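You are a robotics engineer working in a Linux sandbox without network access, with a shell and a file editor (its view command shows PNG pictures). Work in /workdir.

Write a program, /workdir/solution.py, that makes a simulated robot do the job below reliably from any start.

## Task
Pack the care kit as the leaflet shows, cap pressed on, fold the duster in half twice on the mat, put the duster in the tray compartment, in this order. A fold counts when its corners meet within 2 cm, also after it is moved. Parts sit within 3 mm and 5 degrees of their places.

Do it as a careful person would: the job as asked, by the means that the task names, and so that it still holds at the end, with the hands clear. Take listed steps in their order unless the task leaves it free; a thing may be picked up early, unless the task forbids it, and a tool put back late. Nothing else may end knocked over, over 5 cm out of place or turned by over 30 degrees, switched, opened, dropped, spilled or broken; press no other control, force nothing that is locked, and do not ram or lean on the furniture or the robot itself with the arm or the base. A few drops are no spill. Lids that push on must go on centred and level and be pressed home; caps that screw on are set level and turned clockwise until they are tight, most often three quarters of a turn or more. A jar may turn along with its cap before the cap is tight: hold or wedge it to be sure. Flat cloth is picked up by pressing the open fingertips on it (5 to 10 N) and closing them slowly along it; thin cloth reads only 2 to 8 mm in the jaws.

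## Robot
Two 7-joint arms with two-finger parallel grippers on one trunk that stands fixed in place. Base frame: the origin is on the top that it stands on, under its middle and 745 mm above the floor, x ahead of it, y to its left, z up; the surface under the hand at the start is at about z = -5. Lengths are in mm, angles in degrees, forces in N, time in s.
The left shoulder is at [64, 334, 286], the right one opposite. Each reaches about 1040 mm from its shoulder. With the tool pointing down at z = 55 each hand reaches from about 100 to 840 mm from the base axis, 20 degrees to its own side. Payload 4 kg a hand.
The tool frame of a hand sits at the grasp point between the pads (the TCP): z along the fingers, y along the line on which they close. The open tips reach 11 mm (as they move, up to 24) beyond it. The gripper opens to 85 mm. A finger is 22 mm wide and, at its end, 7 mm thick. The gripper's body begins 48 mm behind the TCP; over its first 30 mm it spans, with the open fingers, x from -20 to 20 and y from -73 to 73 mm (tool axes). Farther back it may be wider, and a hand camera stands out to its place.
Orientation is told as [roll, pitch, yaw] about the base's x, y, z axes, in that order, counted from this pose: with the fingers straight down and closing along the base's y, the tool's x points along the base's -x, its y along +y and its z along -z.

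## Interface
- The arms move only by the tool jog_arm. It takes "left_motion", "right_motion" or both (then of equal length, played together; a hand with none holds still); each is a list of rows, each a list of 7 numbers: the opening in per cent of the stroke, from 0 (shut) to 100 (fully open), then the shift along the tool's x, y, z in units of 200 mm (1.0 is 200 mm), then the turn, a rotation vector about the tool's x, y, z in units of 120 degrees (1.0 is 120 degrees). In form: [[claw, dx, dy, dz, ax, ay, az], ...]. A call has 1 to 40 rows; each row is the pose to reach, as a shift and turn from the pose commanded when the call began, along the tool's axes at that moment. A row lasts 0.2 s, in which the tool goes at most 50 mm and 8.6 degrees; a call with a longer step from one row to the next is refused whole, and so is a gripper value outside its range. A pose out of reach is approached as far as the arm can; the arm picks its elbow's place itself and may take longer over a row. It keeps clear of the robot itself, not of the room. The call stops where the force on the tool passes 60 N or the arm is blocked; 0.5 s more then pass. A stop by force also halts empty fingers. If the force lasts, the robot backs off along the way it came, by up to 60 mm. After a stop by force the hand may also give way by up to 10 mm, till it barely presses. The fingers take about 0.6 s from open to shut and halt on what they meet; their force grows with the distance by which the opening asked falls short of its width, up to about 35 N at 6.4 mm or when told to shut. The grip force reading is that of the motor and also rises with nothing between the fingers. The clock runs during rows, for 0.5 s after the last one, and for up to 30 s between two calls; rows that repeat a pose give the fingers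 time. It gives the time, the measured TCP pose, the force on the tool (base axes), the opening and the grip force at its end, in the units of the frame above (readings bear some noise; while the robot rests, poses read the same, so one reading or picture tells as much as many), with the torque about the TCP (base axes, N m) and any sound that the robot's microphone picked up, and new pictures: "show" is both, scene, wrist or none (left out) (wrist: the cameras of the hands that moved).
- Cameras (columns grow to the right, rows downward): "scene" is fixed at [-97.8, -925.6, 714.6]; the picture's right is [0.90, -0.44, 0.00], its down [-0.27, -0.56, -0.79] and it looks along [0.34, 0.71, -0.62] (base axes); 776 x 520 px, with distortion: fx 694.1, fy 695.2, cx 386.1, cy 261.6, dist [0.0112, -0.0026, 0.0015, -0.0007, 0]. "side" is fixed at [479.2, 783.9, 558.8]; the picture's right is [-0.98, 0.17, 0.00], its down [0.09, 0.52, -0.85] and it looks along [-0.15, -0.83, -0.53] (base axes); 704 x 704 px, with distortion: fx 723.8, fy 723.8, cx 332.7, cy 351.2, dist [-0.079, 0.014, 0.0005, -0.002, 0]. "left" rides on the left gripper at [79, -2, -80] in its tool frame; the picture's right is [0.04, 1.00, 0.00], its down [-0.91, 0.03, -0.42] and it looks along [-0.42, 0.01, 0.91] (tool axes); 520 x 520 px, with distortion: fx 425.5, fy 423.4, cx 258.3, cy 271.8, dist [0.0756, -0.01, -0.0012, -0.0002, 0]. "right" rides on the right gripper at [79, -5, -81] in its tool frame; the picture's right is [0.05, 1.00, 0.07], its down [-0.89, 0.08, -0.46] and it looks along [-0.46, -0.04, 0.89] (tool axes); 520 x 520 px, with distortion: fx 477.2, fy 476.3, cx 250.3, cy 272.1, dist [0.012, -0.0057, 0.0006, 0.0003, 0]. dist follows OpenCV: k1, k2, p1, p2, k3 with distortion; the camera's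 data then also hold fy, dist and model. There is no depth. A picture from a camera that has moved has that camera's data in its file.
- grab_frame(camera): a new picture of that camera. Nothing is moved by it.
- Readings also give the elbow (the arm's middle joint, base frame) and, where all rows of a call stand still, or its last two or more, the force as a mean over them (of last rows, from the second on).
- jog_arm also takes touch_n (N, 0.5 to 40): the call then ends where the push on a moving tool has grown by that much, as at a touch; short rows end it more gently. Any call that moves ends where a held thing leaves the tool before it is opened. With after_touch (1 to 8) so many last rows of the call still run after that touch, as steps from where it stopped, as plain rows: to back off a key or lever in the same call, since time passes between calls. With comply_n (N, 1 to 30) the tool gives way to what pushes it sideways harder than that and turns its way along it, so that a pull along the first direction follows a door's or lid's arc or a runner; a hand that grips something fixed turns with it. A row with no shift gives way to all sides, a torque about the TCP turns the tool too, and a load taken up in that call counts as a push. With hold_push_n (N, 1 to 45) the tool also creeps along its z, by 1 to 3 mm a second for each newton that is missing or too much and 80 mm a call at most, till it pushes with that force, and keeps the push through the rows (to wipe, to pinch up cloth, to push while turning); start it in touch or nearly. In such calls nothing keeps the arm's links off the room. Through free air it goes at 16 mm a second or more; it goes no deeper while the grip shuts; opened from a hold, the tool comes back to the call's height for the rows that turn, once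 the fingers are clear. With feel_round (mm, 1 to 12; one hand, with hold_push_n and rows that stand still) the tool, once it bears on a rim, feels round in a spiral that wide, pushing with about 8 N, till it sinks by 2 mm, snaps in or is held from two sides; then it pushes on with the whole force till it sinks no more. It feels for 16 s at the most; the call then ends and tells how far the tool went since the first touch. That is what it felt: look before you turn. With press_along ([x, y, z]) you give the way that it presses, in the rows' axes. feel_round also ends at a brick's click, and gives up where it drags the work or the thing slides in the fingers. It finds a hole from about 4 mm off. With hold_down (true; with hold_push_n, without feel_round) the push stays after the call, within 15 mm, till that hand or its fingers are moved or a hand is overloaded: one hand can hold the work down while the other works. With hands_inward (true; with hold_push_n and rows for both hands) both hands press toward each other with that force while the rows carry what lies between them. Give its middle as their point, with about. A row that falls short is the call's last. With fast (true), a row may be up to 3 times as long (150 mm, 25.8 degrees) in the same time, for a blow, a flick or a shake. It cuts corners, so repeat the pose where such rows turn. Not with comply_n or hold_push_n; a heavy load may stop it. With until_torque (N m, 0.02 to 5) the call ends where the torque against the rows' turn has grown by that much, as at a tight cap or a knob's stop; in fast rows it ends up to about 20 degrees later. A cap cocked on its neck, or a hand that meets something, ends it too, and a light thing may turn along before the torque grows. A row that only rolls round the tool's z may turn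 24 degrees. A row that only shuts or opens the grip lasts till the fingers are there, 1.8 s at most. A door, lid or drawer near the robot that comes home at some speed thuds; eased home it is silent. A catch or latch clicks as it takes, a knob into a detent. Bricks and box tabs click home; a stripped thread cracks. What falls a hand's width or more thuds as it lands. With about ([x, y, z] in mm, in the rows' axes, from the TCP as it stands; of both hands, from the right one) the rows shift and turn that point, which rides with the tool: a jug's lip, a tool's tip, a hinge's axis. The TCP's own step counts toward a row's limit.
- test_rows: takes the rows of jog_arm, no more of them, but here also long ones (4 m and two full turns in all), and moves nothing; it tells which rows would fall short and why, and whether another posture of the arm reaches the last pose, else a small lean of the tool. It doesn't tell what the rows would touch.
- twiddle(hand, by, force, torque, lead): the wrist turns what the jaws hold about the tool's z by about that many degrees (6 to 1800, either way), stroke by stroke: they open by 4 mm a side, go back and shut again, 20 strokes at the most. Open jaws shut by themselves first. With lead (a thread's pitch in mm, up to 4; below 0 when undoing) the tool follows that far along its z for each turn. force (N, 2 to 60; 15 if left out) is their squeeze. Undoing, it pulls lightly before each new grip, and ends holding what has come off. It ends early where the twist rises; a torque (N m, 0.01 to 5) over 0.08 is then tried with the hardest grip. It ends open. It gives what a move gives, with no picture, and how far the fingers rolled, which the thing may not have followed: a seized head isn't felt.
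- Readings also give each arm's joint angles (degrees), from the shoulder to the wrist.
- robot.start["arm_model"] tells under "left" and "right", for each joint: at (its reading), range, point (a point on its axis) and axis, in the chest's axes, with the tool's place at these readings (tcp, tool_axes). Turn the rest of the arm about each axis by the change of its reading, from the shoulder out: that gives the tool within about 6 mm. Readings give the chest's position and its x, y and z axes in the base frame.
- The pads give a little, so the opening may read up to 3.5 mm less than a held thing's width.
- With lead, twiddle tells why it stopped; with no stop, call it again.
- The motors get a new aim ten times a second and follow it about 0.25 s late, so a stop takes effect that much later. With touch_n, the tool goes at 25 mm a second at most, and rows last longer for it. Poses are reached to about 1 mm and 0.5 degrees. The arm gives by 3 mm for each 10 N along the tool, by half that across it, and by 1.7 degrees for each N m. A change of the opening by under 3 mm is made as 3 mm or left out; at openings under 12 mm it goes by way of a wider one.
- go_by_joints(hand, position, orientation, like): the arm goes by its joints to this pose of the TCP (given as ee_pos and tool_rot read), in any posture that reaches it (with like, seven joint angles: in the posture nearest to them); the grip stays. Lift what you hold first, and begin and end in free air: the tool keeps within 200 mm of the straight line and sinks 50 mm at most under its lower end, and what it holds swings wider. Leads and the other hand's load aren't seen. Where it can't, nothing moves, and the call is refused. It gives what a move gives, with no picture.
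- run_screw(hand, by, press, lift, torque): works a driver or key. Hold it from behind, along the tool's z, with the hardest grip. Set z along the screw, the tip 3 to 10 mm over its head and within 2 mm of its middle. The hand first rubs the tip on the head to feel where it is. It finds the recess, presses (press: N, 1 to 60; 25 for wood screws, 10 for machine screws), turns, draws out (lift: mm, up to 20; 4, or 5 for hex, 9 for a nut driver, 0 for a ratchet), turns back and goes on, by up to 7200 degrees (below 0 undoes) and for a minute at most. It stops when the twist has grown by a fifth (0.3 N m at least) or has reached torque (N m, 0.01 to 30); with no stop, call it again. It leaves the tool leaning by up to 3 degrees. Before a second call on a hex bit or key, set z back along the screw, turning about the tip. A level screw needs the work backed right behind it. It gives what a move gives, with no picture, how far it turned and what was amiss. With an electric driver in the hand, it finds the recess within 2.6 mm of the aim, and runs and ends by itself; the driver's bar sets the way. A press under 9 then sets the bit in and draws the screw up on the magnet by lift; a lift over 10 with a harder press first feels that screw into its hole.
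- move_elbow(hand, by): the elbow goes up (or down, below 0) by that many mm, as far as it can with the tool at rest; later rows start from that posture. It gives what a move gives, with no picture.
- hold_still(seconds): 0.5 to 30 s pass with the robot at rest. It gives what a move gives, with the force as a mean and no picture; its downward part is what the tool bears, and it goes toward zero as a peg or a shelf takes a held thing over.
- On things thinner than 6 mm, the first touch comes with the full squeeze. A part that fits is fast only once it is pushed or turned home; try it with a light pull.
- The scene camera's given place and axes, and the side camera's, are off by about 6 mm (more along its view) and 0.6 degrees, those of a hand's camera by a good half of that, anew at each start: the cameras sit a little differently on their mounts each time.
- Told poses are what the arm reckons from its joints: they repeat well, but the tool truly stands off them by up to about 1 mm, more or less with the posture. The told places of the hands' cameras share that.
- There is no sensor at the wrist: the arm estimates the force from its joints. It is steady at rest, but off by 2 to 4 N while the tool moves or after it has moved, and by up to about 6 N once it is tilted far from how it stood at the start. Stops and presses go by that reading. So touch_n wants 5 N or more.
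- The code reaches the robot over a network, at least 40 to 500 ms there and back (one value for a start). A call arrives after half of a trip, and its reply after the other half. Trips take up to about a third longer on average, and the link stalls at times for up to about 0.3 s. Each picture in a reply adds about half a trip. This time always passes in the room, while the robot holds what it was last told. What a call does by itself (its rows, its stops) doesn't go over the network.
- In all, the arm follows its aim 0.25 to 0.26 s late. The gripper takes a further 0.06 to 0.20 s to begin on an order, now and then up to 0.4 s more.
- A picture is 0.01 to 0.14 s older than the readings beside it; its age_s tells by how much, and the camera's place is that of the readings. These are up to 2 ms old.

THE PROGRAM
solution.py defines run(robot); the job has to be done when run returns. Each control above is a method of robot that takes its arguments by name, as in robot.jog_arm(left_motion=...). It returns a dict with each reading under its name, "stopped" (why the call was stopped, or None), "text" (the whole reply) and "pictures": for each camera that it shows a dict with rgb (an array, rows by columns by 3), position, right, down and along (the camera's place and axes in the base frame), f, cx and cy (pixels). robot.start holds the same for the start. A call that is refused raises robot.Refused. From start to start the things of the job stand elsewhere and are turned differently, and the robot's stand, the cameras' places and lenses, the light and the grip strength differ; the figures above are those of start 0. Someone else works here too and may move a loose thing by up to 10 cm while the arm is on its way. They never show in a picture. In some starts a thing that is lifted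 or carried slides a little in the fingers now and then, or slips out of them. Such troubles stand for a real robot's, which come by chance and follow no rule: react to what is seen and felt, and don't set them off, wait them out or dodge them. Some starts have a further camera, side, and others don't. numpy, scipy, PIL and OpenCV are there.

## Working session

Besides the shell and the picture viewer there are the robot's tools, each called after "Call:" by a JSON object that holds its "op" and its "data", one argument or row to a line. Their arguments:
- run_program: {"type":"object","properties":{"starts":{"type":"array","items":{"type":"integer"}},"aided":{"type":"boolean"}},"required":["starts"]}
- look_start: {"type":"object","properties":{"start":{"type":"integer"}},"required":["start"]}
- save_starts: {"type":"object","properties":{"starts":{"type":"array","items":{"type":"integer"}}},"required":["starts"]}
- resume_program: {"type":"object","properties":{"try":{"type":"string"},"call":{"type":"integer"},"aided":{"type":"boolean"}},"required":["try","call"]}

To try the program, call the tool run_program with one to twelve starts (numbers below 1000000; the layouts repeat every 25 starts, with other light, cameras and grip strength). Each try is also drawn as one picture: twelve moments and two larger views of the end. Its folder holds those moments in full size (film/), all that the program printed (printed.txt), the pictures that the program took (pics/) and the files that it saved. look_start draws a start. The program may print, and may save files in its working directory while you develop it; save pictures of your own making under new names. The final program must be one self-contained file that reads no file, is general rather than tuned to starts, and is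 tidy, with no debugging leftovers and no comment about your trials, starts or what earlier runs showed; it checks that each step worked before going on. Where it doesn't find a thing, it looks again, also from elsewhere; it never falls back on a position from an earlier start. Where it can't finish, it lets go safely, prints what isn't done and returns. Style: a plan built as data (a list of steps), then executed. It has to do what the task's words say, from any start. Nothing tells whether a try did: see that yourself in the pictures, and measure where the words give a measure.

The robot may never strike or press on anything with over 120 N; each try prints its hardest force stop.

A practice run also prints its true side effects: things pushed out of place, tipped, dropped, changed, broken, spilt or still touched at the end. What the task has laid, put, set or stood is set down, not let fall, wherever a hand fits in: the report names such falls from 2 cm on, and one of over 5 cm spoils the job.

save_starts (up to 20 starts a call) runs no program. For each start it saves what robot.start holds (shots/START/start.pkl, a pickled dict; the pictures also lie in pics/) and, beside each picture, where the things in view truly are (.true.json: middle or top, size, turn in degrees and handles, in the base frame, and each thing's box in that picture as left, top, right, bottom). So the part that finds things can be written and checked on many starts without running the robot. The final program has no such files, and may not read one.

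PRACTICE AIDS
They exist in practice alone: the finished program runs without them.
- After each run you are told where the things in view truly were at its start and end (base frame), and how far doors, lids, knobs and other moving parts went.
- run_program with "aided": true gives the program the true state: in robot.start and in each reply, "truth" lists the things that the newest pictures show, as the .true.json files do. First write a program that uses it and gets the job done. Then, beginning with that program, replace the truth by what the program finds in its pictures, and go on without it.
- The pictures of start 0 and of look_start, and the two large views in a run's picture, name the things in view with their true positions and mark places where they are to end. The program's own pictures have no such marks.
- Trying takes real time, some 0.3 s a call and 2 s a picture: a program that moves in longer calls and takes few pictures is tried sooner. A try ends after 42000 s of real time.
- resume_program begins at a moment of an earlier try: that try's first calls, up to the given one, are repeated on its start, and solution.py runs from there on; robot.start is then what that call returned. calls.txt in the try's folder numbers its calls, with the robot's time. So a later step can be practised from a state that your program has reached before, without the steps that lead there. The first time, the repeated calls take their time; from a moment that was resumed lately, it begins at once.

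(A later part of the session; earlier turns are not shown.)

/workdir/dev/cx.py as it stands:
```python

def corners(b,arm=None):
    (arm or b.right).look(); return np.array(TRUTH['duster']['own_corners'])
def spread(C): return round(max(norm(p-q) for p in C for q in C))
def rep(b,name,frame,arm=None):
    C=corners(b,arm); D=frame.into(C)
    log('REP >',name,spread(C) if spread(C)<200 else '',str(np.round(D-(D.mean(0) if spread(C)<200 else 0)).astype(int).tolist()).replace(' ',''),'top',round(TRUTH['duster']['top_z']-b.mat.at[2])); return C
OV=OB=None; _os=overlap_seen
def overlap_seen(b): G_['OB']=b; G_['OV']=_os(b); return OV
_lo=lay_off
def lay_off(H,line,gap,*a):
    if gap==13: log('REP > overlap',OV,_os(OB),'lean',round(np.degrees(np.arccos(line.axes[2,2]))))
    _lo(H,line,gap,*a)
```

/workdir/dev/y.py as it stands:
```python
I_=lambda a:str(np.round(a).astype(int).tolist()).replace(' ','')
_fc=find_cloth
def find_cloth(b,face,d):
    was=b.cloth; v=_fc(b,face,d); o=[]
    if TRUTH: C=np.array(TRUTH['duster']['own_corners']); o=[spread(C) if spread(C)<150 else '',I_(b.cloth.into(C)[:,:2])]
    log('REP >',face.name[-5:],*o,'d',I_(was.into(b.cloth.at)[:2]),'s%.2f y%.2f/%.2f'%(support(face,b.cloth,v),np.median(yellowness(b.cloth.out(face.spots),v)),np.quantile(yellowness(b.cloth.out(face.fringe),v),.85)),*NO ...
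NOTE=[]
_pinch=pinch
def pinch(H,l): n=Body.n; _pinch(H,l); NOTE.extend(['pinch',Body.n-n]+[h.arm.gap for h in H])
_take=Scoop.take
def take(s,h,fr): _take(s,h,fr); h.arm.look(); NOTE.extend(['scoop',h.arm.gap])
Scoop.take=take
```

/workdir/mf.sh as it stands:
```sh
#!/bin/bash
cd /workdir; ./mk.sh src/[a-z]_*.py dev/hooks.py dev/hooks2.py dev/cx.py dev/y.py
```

```bash
cd /workdir && cat src/e_bench.py
```

```text
# ---------------------------------------------------------------------------------------------
# Finding things
# ---------------------------------------------------------------------------------------------

NOMINAL_TABLE = -5.0
LIKELY = 0.42
WIDE = (14, 9, 6, 4, 3)
OVERVIEW = ((-20, 430), (20, 430), (56, 530))
SWEEP = ((95, 170), (30, 170), (15, 400), (8, 630), (-22, 630), (-20, 400),
         (-30, 170), (-55, 400), (-52, 630), (-90, 400), (-90, 170))


class Bench:
    """What is known of the work on the table, and the ways to look at it."""

    def __init__(self, robot):
        self.body = Body(robot)
        self.left, self.right = self.body.left, self.body.right
        self.tray = self.mat = self.rack = self.leaflet = self.cloth = self.cloth_tone = None
        self.places, self.last_near, self.packed = {}, {}, []
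        self.searching, self.tray_moved = True, False

    @property
    def table(self):
        return NOMINAL_TABLE if self.tray is None else self.tray.at[2] - TRAY_HEIGHT

    def ground(self):
        """The table and the low things on which a part can rest."""
        blocks = [Block(upright(self.table * Z), (-2e3, -2e3, -500), (2e3, 2e3, 0))]
        for pose, (x, y) in ((self.mat, MAT_HALF), (self.rack, RACK_HALF)):
            blocks += [] if pose is None else [Block(pose, (-x, -y, -40), (x, y, 0))]
        if self.tray is not None:
            (x, y), (length, width) = TRAY_HALF, COMPARTMENT_HALF
            near, far = COMPARTMENT_MIDDLE[0] - length, COMPARTMENT_MIDDLE[0] + length
            blocks += [Block(self.tray, (x0, y0, -40), (x1, y1, top)) for x0, y0, x1, y1, top in (
                (-x, -y, near, y, 0), (far, -y, x, y, 0), (-x, -y, x, -width, 0), (-x, width, x, y, 0),
                (-x, -y, x, y, -COMPARTMENT_DEPTH))]
        return blocks

    def floor_at(self, point):
        """The height of the ground under a point."""
        tops = [(block, block.pose.at[2] + block.high[2]) for block in self.ground()]
        return max(top for block, top in tops if block.distance(level(point) + (top - 1) * Z) < 0)

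    def parts(self, *without):
        places = self.places | {part: self.tray @ part.seat for part in self.packed}
        return [part.block(pose) for part, pose in places.items() if part not in without]

    def room(self):
        """The robot's trunk, the leaning leaflet and all that is behind it."""
        blocks = self.body.blocks(self.table)
        if self.leaflet is not None:
            blocks += [Block(self.leaflet, (LEAFLET_DEPTH, -2e3, -500), (2e3, 2e3, 2e3))]
            blocks += [Block(self.leaflet, (LEAFLET_RISE[0] * step / 8, -LEAFLET_HALF, -40),
                             (LEAFLET_DEPTH, LEAFLET_HALF, LEAFLET_RISE[2] * (step + 1) / 8)) for step in range(8)]
        return blocks

    def blocks(self, arm, *without):
        """All that an arm has to keep clear of. While a part is missing, it may stand anywhere."""
        other = self.left if arm is self.right else self.right
        unknown = [Block(upright(self.table * Z), (-2e3, -2e3, 0), (2e3, 2e3, 95))] if self.searching else []
        return self.ground() + self.parts(*without) + self.room() + other.blocks() + unknown

    def look_at(self, arm, target, distance, turn=0.0, pitch=20.0, part=None):
        """Take a picture of a point from as near to the wanted distance, turn and pitch as is safe."""
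        blocks, screens = self.blocks(arm), self.parts(part) + self.room()
        changes = product((0, -40, 50, 110, 200), (0, -20, 20, -45, 45), (0, -10, 10, -20, 20, -32, 32))
        for farther, aside, tip in sorted(changes, key=lambda change: norm(np.divide(change, (60, 30, 12)))):
            axes = hand_axes(bearing(target - arm.shoulder) + 180 + turn + aside, pitch + tip)
            pose = Pose(target - axes @ arm.mount.out((distance + farther) * (Z - 0.08 * Y)), axes)
            if arm.slack(pose) < 3 or arm.clearance([pose], blocks) < 22:
                continue
            sight = np.linspace(target, (pose @ arm.mount).at, 40)
            if part is None or all(block.distance(sight).min() > 3 for block in screens):
                arm.travel(pose, blocks)
                arm.move(pose)
                return [arm.look()]
        return []

    def look_around(self, spots, distance, offset):
        """Pictures of spots on the table, each given by its bearing and distance from the right arm."""
        foot = level(self.right.shoulder) + self.table * Z
        return [view for azimuth, radius in spots for view in self.look_at(
            self.right, foot + spin((azimuth + offset) * Z) @ X * radius, distance, pitch=min(25, radius / 14))]

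    def find_tray(self, views):
        rests = [upright((self.table + TRAY_HEIGHT) * Z, yaw) for yaw in range(0, 360, 3)]
        guesses = seek(TRAY, rests, views, 400 * X, 620, 3)[:4]
        give = (10, 10, 10 if self.tray is None else 0, 0, 0, 3)
        self.tray = confirmed("tray", best_fit(TRAY, guesses, views, give, reaches=(10, 6, 4)), 0.5)
        self.tray_moved = False

    def calibrate(self, arm, views=()):
        """Look at the tray from all round, and correct by it where the camera sits on the hand."""
        views = list(views)
        for distance, turn, pitch in ((360, 0, 10), (260, -80, 5), (260, 0, -15), (260, 80, 5)):
            views += self.look_at(arm, self.tray.out(-85 * X), distance, turn, pitch)
        self.tray = fit(TRAY, self.tray, views, (10, 10, 10, 0, 0, 3), self.parts(), (14, 10, 6, 3, 2),
                        camera_give=(3, 3, 3, 0.4, 0.4, 0.4))
        if support(TRAY, self.tray, views, self.parts()) < 0.6:
            arm.camera_error = upright(np.zeros(3))
            raise Trouble("the tray does not look right from near by")

    def find_mat(self, views):
        rests = [upright((self.table + MAT_HEIGHT) * Z, self.tray.yaw + turn) for turn in range(-44, 45, 2)]
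        guesses = seek(MAT, rests, views, self.tray.at, 620, 3)[:4]
        self.mat = confirmed("mat", best_fit(MAT, guesses, views, (10, 10, 0, 0, 0, 3), reaches=(10, 6, 4)), 0.7)

    def find_leaflet(self, views):
        guesses = [guess for guess in seek(LEAFLET, [upright(self.table * Z, self.mat.yaw)], views, self.mat.at, 700, 3)
                   if 0 < self.mat.into(guess.at)[0] - MAT_HALF[0] < 120]
        self.leaflet = confirmed("leaflet", best_fit(LEAFLET, guesses[:1], views, (10, 10, 0, 0, 0, 1)), 0.5)

    def find_rack(self, views):
        rests = [upright((self.table + RACK_HEIGHT) * Z, yaw) for yaw in range(0, 180, 3)]
        taken = self.ground()[1:] + self.room()
        guesses = (guess for guess in seek(RACK, rests, views, self.right.shoulder + 300 * X, 520, 2.5)[:200]
                   if all(block.distance(guess.out(RACK.points) - 16 * Z).min() > 3 for block in taken)
                   and tone_miss(RACK_TONE, guess.out(0.75 * RACK.points), views) < 0.9)
        self.rack = confirmed("rack", best_fit(RACK, islice(guesses, 3), views, (10, 10, 0, 0, 0, 3)), 0.4)

    def rack_holes(self):
        return [self.rack @ upright([hole, 0, -RACK_DEPTH]) for hole in RACK_HOLES]

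    def read_rack(self):
        """See which part stands in which hole of the rack."""
        across = wrap(self.rack.yaw + 90 - bearing(self.rack.at - self.right.shoulder), 180)
        views = [view for turn in (across, across - np.copysign(150, across))
                 for view in self.look_at(self.right, self.rack.at + 20 * Z, 310, turn, 0)]
        self.rack = fit(RACK, self.rack, views, (3, 3, 0, 0, 0, 2), reaches=(5, 3))
        table = [[self.judge(part, [hole], views, (1.5, 1.5, 0.5, 0, 0, 0))[0] for hole in self.rack_holes()]
                 for part in RACKED]
        order = linear_sum_assignment([[score for _, score in row] for row in table], maximize=True)[1]
        for part, row, hole in zip(RACKED, table, order):
            if row[hole][1] > LIKELY / 2:
                self.places[part] = row[hole][0]

    def is_free(self, point, *without):
        return all(block.distance(point) > 4 for block in self.parts(*without) + self.room())

    def screens(self, part):
        """What may hide a part."""
        return self.ground() + self.parts(part, BOTTLE if part is CAP else part) + self.body.blocks(self.table)

    def judge(self, part, guesses, views, give=None, reaches=(6, 4, 3)):
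        """Fit guesses at a part's pose and score them by outline and colour, the best attested first.

        With no give named, the part only slides and turns on level ground.
        """
        screens, scored = self.screens(part), []
        for guess in guesses:
            up = abs(guess.axes[2])
            pose = fit(part.shape, guess, views, give or np.r_[5 - 4.8 * up, 8 * up], screens, reaches)
            found = hits(part.shape, pose, views, screens)
            score = found.sum() / max(len(found), 30) - 0.3 * part.tone_miss(pose, views) ** 2
            scored.append((score * len(found) ** 0.4, pose, score))
        return [each[1:] for each in sorted(scored, key=lambda each: -each[0])]

    def slots(self, part):
        """The poses that a part has if it stands in one of the holes that take it."""
        holes = [self.tray @ other.seat for other in (RACKED if part in RACKED else [part])]
        holes += self.rack_holes() if part in RACKED else []
        return [hole + rise * Z for hole in holes for rise in range(0, part.depth, 4)
                if part is CAP or self.is_free(hole.out(part.middle), part)]

    def sightings(self, part, views, middle, span, fallen, hints=()):
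        """Where the views may show a part, with scores, best first."""
        guesses = list(hints)
        for floor in self.table + np.array([0, RACK_HEIGHT, TRAY_HEIGHT] if fallen else [0]):
            poses = seek(part.shape, part.rests(floor, fallen), views, middle, span)[:400]
            rises = ((pose, self.floor_at(pose.out(part.middle)) - floor) for pose in poses
                     if self.is_free(pose.out(part.middle), part) and part.tone_miss(pose, views) < 1.3)
            guesses += islice((pose + rise * Z for pose, rise in rises if abs(rise) < 7), 8)
        guesses += [pose for pose in self.slots(part) if fallen and norm(level(pose.at - middle)) < span]
        return self.judge(part, guesses, views)

    def confirm(self, part, guess, fallen):
        """Look from two sides whether a part is about at this pose, and if so note just how it lies."""
        views = [view for turn in (-55, 55)
                 for view in self.look_at(self.right, guess.out(part.middle), 250, turn, -5, part)]
        if not views:
            return False
        tipped = [part.turned(guess, turn) for turn in (0 * Y, 180 * Y, *ring(20, 0, 6))]
        leaning, leaning_score = self.judge(part, tipped, views, (4, 4, 4, 9, 9, 9), WIDE)[0]
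        middle = leaning.out(part.middle)
        hints = [rest + level(middle) for rest in part.rests(self.floor_at(middle), fallen, coarse=True)]
        pose, score = self.sightings(part, views, middle, 70, fallen, hints)[0]
        if score < leaning_score - 0.12:
            pose, score = leaning, leaning_score
        if score > LIKELY:
            self.places[part] = pose
        return score > LIKELY

    def lose(self, part, near):
        """Note that a part has to be looked for again, first round this place."""
        self.places.pop(part, None)
        self.last_near[part] = level(near) + self.table * Z

    def search(self, part):
        """Look for a part that may have fallen or been moved: first near by, then all over the table."""
        self.searching = True
        self.right.move((self.right.raised(self.right.aim, self.table + 140, 0, False), self.right.aim_gap))
        self.right.set_gap(STROKE)
        for views, middle, span in self.surveys(self.last_near.get(part)):
            tried = []
            for guess, score in self.sightings(part, views, middle, span, True):
                if score > LIKELY / 3 and len(tried) < 3 and all(norm(guess.at - other) > 20 for other in tried):
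                    tried.append(guess.at)
                    if self.confirm(part, guess, True):
                        self.searching = False
                        return
        raise Trouble(f"the {part.name} was not found")

    def surveys(self, near):
        """Sets of pictures, taken as they are asked for, each with the middle and span of what it covers."""
        if near is not None:
            yield [view for turn in (-70, 0, 70) for view in self.look_at(self.right, near, 420, turn, 14)], near, 230
        for offset in (0, 17):
            yield self.look_around(SWEEP + OVERVIEW[-1:], 440, offset), self.right.shoulder + 300 * X, 620


def confirmed(name, scored, least):
    """The best of the scored poses, if it scores well enough."""
    if not scored or scored[0][1] < least:
        raise Trouble(f"the {name} was not found")
    return scored[0][0]


def find_furniture(bench, attempt):
    """Find the tray, the mat and the leaflet."""
    park(bench, bench.left)
    views = bench.look_around(OVERVIEW, 600, (0, -18, 14)[attempt % 3])
    bench.find_tray(views)
    bench.calibrate(bench.right, views)
    bench.find_mat(views)
    bench.find_leaflet(views)


def find_parts(bench, attempt):
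    """Find the rack and all the parts of the kit."""
    bench.rack, bench.places = None, {}
    views = bench.look_around(SWEEP, 440, (0, 17, -12)[attempt % 3])
    bench.find_rack(views)
    bench.read_rack()
    for part in LOOSE + RACKED:
        if part not in bench.places:
            sightings = bench.sightings(part, views, bench.right.shoulder + 300 * X, 520, False)
            if not any(score > LIKELY / 2 and bench.confirm(part, guess, False) for guess, score in sightings[:2]):
                bench.search(part)
                bench.searching = True
    bench.searching = False


def park(bench, arm):
    """Put a hand out of the way, high up by its own shoulder: on the outer side once that is known to be free."""
    blocks = bench.blocks(arm)
    for azimuth in np.sign(arm.shoulder[1]) * np.array([-20] if bench.leaflet is None else [70, 110, 30, -20]):
        pose = Pose(arm.shoulder + spin(azimuth * Z) @ X * 150 + 165 * Z, hand_axes(azimuth + 180))
        if arm.clearance([pose], blocks) > 45:
            break
    arm.travel(pose, blocks)
```

```bash
cd /workdir && cat src/f_pack.py
```

```text
# ---------------------------------------------------------------------------------------------
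# Packing
# ---------------------------------------------------------------------------------------------

PICK_MARGIN, DROP_MARGIN = 14, 8
PECKS = sorted(product(np.arange(-4, 5) * 1.2, np.arange(-2, 3) * 1.1), key=lambda aside: np.hypot(*np.multiply(aside, (1, 2))))


@dataclass(frozen=True)
class Transfer:
    """A way to move a part: its poses before and after, and the tool's pose in the part's frame."""
    cost: float
    source: Pose
    target: Pose
    grip: Pose


def width_in(part, grip):
    """How wide a part is between the fingers."""
    return 2 * part.shape.half[int(abs(grip.axes[1, 1]) > 0.5)]


def fingertips(tool, gap):
    return tool.out([(x, y, tip_reach(gap)) for x in (-PAD_HALF_WIDTH, PAD_HALF_WIDTH) for y in (-gap / 2, gap / 2)])


def grip_on(bench, part, pose, yaw, pitch):
    """The tool's pose in a part's frame that holds it by its upper end, with the tips off the ground."""
    axes = hand_axes(yaw, pitch)
    width = width_in(part, Pose(Z, axes))
    beyond_middle = part.middle[2] - part.overlap + 10 * abs(cos(pitch)) + PAD_HALF_WIDTH * abs(sin(pitch))
    pads = part.middle + np.sign(90 - abs(pitch)) * beyond_middle * Z
    tool = pose @ Pose(pads - axes[:, 2] * (tip_reach(width) - 10), axes)
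    short = bench.floor_at(pose.out(pads)) + 1.5 - fingertips(tool, width)[:, 2].min()
    return pose.inverse() @ (tool + max(short, 0) * Z)


def site_cost(arm, tool, gap, blocks, rise):
    """How awkward it is to bring the tool straight down to a pose; infinite if it can't be done."""
    lean = np.degrees(np.arctan2(tool.axes[2, 0], -tool.axes[2, 2]))
    if abs(tool.axes[2, 1]) > 0.2 or not -48 < lean < 62:
        return np.inf
    poses = [tool + height * Z for height in np.linspace(0, rise, 3)]
    slack = min(map(arm.slack, poses))
    if slack < 1:
        return np.inf
    lowest = fingertips(tool, gap)[:, 2].min()
    room = arm.clearance(poses, [block for block in blocks if block.top > lowest - 0.5], gap, np.empty((0, 3)))
    if room < 1:
        return np.inf
    twist, bend, roll = abs(arm.joints_for(tool)[4:])
    return (2 * max(0, 8 - slack) + 0.3 * max(0, 14 - room) ** 2 + 0.3 * abs(lean)
            + 0.15 * twist + max(0, 15 - bend) + 0.05 * roll)


def turns_of(part, pose):
    """The poses in which a part looks the same, turned about its own axis."""
    if part.shape.rough:
        return [pose, pose @ upright(np.zeros(3), 180)]
    return [pose @ upright(np.zeros(3), bearing(pose.axes[2]) + yaw) for yaw in range(0, 360, 10)]


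def plan_transfer(bench, part, source, target):
    """The handiest way to take a part from one pose to another in one grip, if there is one."""
    arm, best = bench.right, Transfer(np.inf, source, target, None)
    rise = part.overlap + 30
    at_source, at_target = bench.blocks(arm, part), bench.blocks(arm, part, BOTTLE if part is CAP else part)
    sources = [source, part.turned(source, 180 * Y)] if part in EITHER_END_UP else [source]
    for pitch in sorted(range(-180, 180, 5), key=abs):
        for end_up, yaw in product(sources, (0, 90) if part.shape.rough else (0,)):
            if target.axes[2, 2] > 0.9 and (0.6 * abs(pitch) >= best.cost or abs(pitch) > 60):
                continue
            width = width_in(part, upright(Z, yaw))
            picks = [(pose, grip_on(bench, part, pose, yaw, pitch)) for pose in turns_of(part, end_up)
                     if abs((pose.axes @ hand_axes(yaw))[2, 1]) < 0.2]
            costs = [site_cost(arm, pose @ grip, width + PICK_MARGIN, at_source, rise) for pose, grip in picks]
            if min(costs, default=np.inf) < best.cost:
                pose, grip = picks[np.argmin(costs)]
                for goal in turns_of(part, target):
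                    cost = min(costs) + site_cost(arm, goal @ grip + 4 * Z, width + DROP_MARGIN, at_target, rise)
                    if cost < best.cost:
                        best = Transfer(cost, pose, goal, grip)
    return best if best.grip else None


def table_rests(bench, part, source):
    """Poses for a part, standing or lying, at a few bare places on the table within the right arm's reach."""
    blocks, shoulder = bench.ground()[1:] + bench.parts(part) + bench.room(), bench.right.shoulder
    spots = bench.tray.out(list(product(range(-260, 170, 20), range(-300, 110, 20), [-TRAY_HEIGHT])))
    room = np.min([block.distance(spots + Z) for block in blocks], 0)
    merit = np.minimum(room, 80) - 0.15 * abs(norm(level(spots - shoulder)) - 400) - 0.1 * norm(spots - bench.tray.at)
    chosen = []
    for index in np.argsort(-merit):
        if room[index] > 45 and all(norm(spots[index] - other) > 110 for other in chosen):
            chosen.append(spots[index])
    lying = spin(-bearing(source.axes[:, 2]) * Z) @ source.axes if abs(source.axes[2, 2]) < 0.05 else spin(90 * Y)
    turns = [(np.eye(3), 0), (np.eye(3), 90)] + [(lying, yaw) for yaw in range(0, 360, 45)]
    return [part.rest(spot, spin((bearing(shoulder - spot) + yaw) * Z) @ axes)
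            for spot in chosen[:3] for axes, yaw in turns]


def plan_detour(bench, part, source):
    """The first of up to three transfers that take a part to its seat by way of rests on the table."""
    goals, rests = [bench.tray @ part.seat], table_rests(bench, part, source)
    for _ in range(2):
        onward = [(rest, first_transfer(bench, part, rest, goals[:3])) for rest in rests]
        goals = [rest for rest, _ in sorted((each for each in onward if each[1]), key=lambda each: each[1].cost)]
        if transfer := first_transfer(bench, part, source, goals):
            return transfer
    return None


def first_transfer(bench, part, source, targets):
    return next(filter(None, (plan_transfer(bench, part, source, target) for target in targets)), None)


def drag_clear(bench, part):
    """Draw a part that can't be gripped a little toward free room, under the shut fingertips."""
    arm, pose = bench.right, bench.places[part]
    skin, blocks = pose.out(part.skin), bench.blocks(arm, part)
    top = level(pose.out(part.middle)) + (skin[:, 2].max() + tip_reach(0)) * Z
    walls = [block for block in blocks if block.top > skin[:, 2].min() + 4]
    ways = sorted(ring(1.0, 0, 24), key=lambda way: -min(wall.distance(skin + 20 * way).min() for wall in walls))
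    for way, lead, pitch, turn in product(ways[:9], (-8, -4, 0, 4), (0, -15, 15, -30), (0, 180)):
        tool = Pose(top + lead * way, hand_axes(bearing(way) + turn, pitch))
        tool = tool + -level(tip_reach(0) * tool.axes[:, 2])
        if site_cost(arm, tool, 0, blocks, 50) < np.inf:
            arm.set_gap(0)
            arm.travel(tool + 50 * Z, bench.blocks(arm))
            arm.settle(tool + 10 * Z)
            arm.move(tool + -6 * Z, step=1, touch_n=5)
            arm.move(arm.aim + 2 * (9 - lead) * way, step=3)
            arm.move(arm.aim + 50 * Z, step=15)
            return


def approach(bench, part, transfer):
    """Bring the open hand over a part and see that it is still there. Gives its pose, if it is."""
    arm, width = bench.right, width_in(part, transfer.grip)
    above = transfer.source @ transfer.grip + (part.overlap + 30) * Z
    arm.set_gap(width + PICK_MARGIN)
    arm.travel(above, bench.blocks(arm))
    arm.move(above)
    pose, score = bench.judge(part, [transfer.source], [arm.look()], reaches=WIDE)[0]
    return pose if score > LIKELY - 0.1 else None


def shut_on(arm, part, width):
    arm.move((arm.aim, width), (arm.aim, width - 6), (arm.aim, 0), rows=2, dwell=2)
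    if abs(arm.gap + 1.5 - width) > 4.5:
        raise Trouble(f"the fingers did not shut on the {part.name}")


def grip_seen(part, grip, view, blocks=()):
    """The grip on a held part as a picture shows it: the part may have slid down or swung between the pads."""
    tool, across = view.tool, grip.axes[:, 1]
    held = tool @ grip.inverse()
    pivot = grip.out((tip_reach(width_in(part, grip)) - 12) * Z)
    best, most = held, 0.3
    for (swung, swing), slide in product(((False, 0), (True, 0), (True, -7), (True, 7)), range(-9, 18, 3)):
        shift, turn, doubt = (1, 6, 0.22) if swung else (0.2, 0.3, 0)
        give = np.r_[np.where(abs(across) > 0.5, 0.4, shift) + 4 * abs(held.axes[2]), 0.15 + turn * abs(across)]
        guess = held @ Pose(0 * Z, spin(swing * across)) + -slide * Z
        pose = fit(part.shape, guess, [view], give, blocks, pivot=pivot)
        share = support(part.shape, pose, [view], blocks) - 0.005 * norm(pose.at - held.at) - doubt
        if share > most:
            best, most = pose, share
    return best.inverse() @ tool


def pull_out(arm, part, width):
    """Lift a gripped part. One that sits tight is drawn out slowly, with a new grip after each stroke."""
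    start = arm.aim
    for _ in range(6):
        for rise in range(7, 23, 3):
            arm.move(start + rise * Z, step=3 if rise == 7 else 0.3, dwell=1)
            if arm.pose.at[2] > arm.aim.at[2] - 2.5:
                arm.move(start + 45 * Z, step=12)
                arm.check()
                return
        start = start + 3 * Z
        arm.move(arm.pose, (arm.pose, width + 3), rows=3)
        arm.move(start, step=4)
        shut_on(arm, part, width)
    raise Trouble(f"the {part.name} does not come out")


def pick(bench, part, pose, grip):
    """Take a part from above and lift it. Gives the grip on it."""
    arm, tool, width = bench.right, pose @ grip, width_in(part, grip)
    arm.settle(Pose(level(tool.at) + arm.aim.at[2] * Z, tool.axes))
    if not arm.move(tool, step=5, touch_n=9) and arm.pose.at[2] > tool.at[2] + 3:
        raise Trouble(f"the fingers met something above the {part.name}")
    grip = grip @ upright(tool.into(arm.pose.at) * [1, 0, 1])
    shut_on(arm, part, width)
    pull_out(arm, part, width)
    arm.load = grip.into(part.skin[::3])
    return grip_seen(part, grip, look_at_load(arm, part, grip), bench.ground())


def look_at_load(arm, part, grip):
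    if arm.gap < width_in(part, grip) - 6:
        raise Trouble(f"the {part.name} slipped out of the fingers")
    return arm.look()


def hover(bench, part, target, grip):
    """Hold a part over its seat and see again how both lie. Gives the seat's pose and the grip."""
    arm = bench.right
    arm.settle(target @ grip + (part.depth + 22) * Z)
    view = look_at_load(arm, part, grip)
    grip = grip_seen(part, grip, view)
    screens = bench.parts() + [part.block(view.tool @ grip.inverse())]
    tray = fit(TRAY, bench.tray, [view], (5, 5, 0.3, 0, 0, 0.7), screens, WIDE, level(part.seat.at))
    if support(TRAY, tray, [view], screens) < 0.4:
        bench.tray_moved = True
        raise Trouble("the tray is not where it was")
    target, bench.tray = tray @ bench.tray.inverse() @ target, tray
    return target, grip


def insert(bench, part, target, grip):
    """Lower a held part into its seat; where it lands on the rim, try again a little aside."""
    arm = bench.right
    arm.travel(target @ grip + (part.depth + 30) * Z, bench.blocks(arm))
    for count in (7, 25):
        target, grip = hover(bench, part, target, grip)
        home, clear = target @ grip, part.depth + 7
        lowest = max(-3, bench.tray.at[2] + 1.5 - fingertips(home, arm.gap)[:, 2].min())
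        for along, across in PECKS[:count]:
            aside = along * np.cross(home.axes[:, 1], Z) + across * home.axes[:, 1]
            arm.settle(home + aside + clear * Z)
            arm.move(home + aside + lowest * Z, step=1.5, touch_n=6)
            height = arm.pose.at[2] - home.at[2]
            if height < max(part.depth / 2 + 0.5, lowest + 3):
                return
            clear = max(height, part.depth - 1) + 2.5
    arm.move(arm.aim + 15 * Z)
    raise Trouble(f"the {part.name} did not go into its seat")


def release(bench, rise):
    """Open the right hand a little and take it straight up."""
    arm = bench.right
    arm.load = np.empty((0, 3))
    arm.set_gap(arm.gap + DROP_MARGIN, 3)
    arm.move(arm.aim + rise * Z, step=15)


def set_down(bench, part, target, grip):
    """Put a held part down on the table."""
    arm = bench.right
    arm.travel(target @ grip + 30 * Z, bench.blocks(arm))
    arm.move(target @ grip + -4 * Z, step=2.5, touch_n=6)
    release(bench, part.overlap + 30)
    bench.lose(part, target.at)


def press_home(bench, part, most):
    """Press on a part in its seat with the shut fingertips, harder and harder until it snaps or the most."""
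    arm, top = bench.right, bench.places[part].out(2 * part.middle)
    blocks = bench.blocks(arm, part)
    tools = [Pose(top + tip_reach(0) * Z, hand_axes(yaw)) for yaw in range(0, 360, 15)]
    tool = min(tools, key=lambda tool: site_cost(arm, tool + -8 * Z, 0, blocks, 40))
    arm.set_gap(0)
    arm.travel(tool + 25 * Z, bench.blocks(arm))
    arm.settle(tool + 8 * Z)
    arm.move(tool + -(part.depth + 3) * Z, step=2, touch_n=7)
    push(arm, most)
    arm.move(tool + 30 * Z, step=10)


def push(arm, most):
    """Bear down in small steps until something snaps or the force is reached, then ease off."""
    for _ in range(14):
        arm.move(arm.aim + -2 * Z, step=1, dwell=1)
        if "snap" in arm.body.reply["text"] or arm.reading("force")[2] > most:
            break
    arm.move(arm.pose, step=3)


def proud_by(bench, part):
    """How far a part in its seat stands above its place."""
    arm, seat = bench.right, bench.tray @ part.seat
    arm.set_gap(STROKE)
    views = [view for turn in (-50, 50) for view in bench.look_at(arm, seat.out(2 * part.middle), 220, turn, -15, part)]
    bench.tray = fit(TRAY, bench.tray, views, (5, 5, 0.3, 0, 0, 1), bench.parts(part) + [part.block(seat)], WIDE)
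    seat = bench.tray @ part.seat
    guesses = [seat + rise * Z for rise in np.arange(0, part.depth, 4)]
    bench.places[part], score = bench.judge(part, guesses, views, (0.6, 0.6, 3, 1, 1, 1))[0]
    if score < LIKELY - 0.1:
        bench.lose(part, seat.at)
        raise Trouble(f"the {part.name} is not in its seat")
    return bench.places[part].at[2] - seat.at[2]


def in_seat(bench, part):
    off = (bench.tray @ part.seat).inverse() @ bench.places[part]
    if part in EITHER_END_UP and off.axes[2, 2] < 0:
        off = part.turned(off, 180 * Y)
    return norm(off.at[:2]) < 2.5 and off.at[2] < part.depth - 4 and off.axes[2, 2] > cos(5)


def advance(bench, part):
    """Take a part to its seat or, where that can't be done in one grip, bring it into a better pose for it."""
    arm, source = bench.right, bench.places[part]
    direct = plan_transfer(bench, part, source, bench.tray @ part.seat)
    transfer = direct or plan_detour(bench, part, source)
    if not transfer:
        drag_clear(bench, part)
    pose = transfer and approach(bench, part, transfer)
    bench.lose(part, source.at)
    if not pose:
        return
    try:
        grip = pick(bench, part, pose, transfer.grip)
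        if direct:
            insert(bench, part, transfer.target, grip)
            if part is CAP:
                push(arm, 20)
            release(bench, part.overlap + 30)
            bench.places[part] = bench.tray @ part.seat
        else:
            set_down(bench, part, transfer.target, grip)
    except Trouble:
        if len(arm.load) and arm.gap > 8:
            set_down(bench, part, pose, transfer.grip)
        else:
            bench.lose(part, arm.pose.at)
            release(bench, 40)
        raise


def pack(bench, _attempt, part):
    """Take a part to its seat in the tray and see that it is home."""
    if bench.tray_moved:
        bench.find_tray(bench.look_around(OVERVIEW, 600, 0))
    for _ in range(6):
        if part not in bench.places:
            bench.search(part)
        if in_seat(bench, part):
            break
        advance(bench, part)
    else:
        raise Trouble(f"the {part.name} could not be taken to its seat")
    for force in (30, 45, 52):
        if proud_by(bench, part) < (1.5 if part is CAP else 2.2):
            break
        press_home(bench, part, force)
    else:
        if proud_by(bench, part) > 3:
            raise Trouble(f"the {part.name} does not go home")
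    bench.packed.append(part)
```

```bash
cd /workdir && ./mf.sh && python3 lint.py; cp -r src old/src_073
```

```text
(no output)
```

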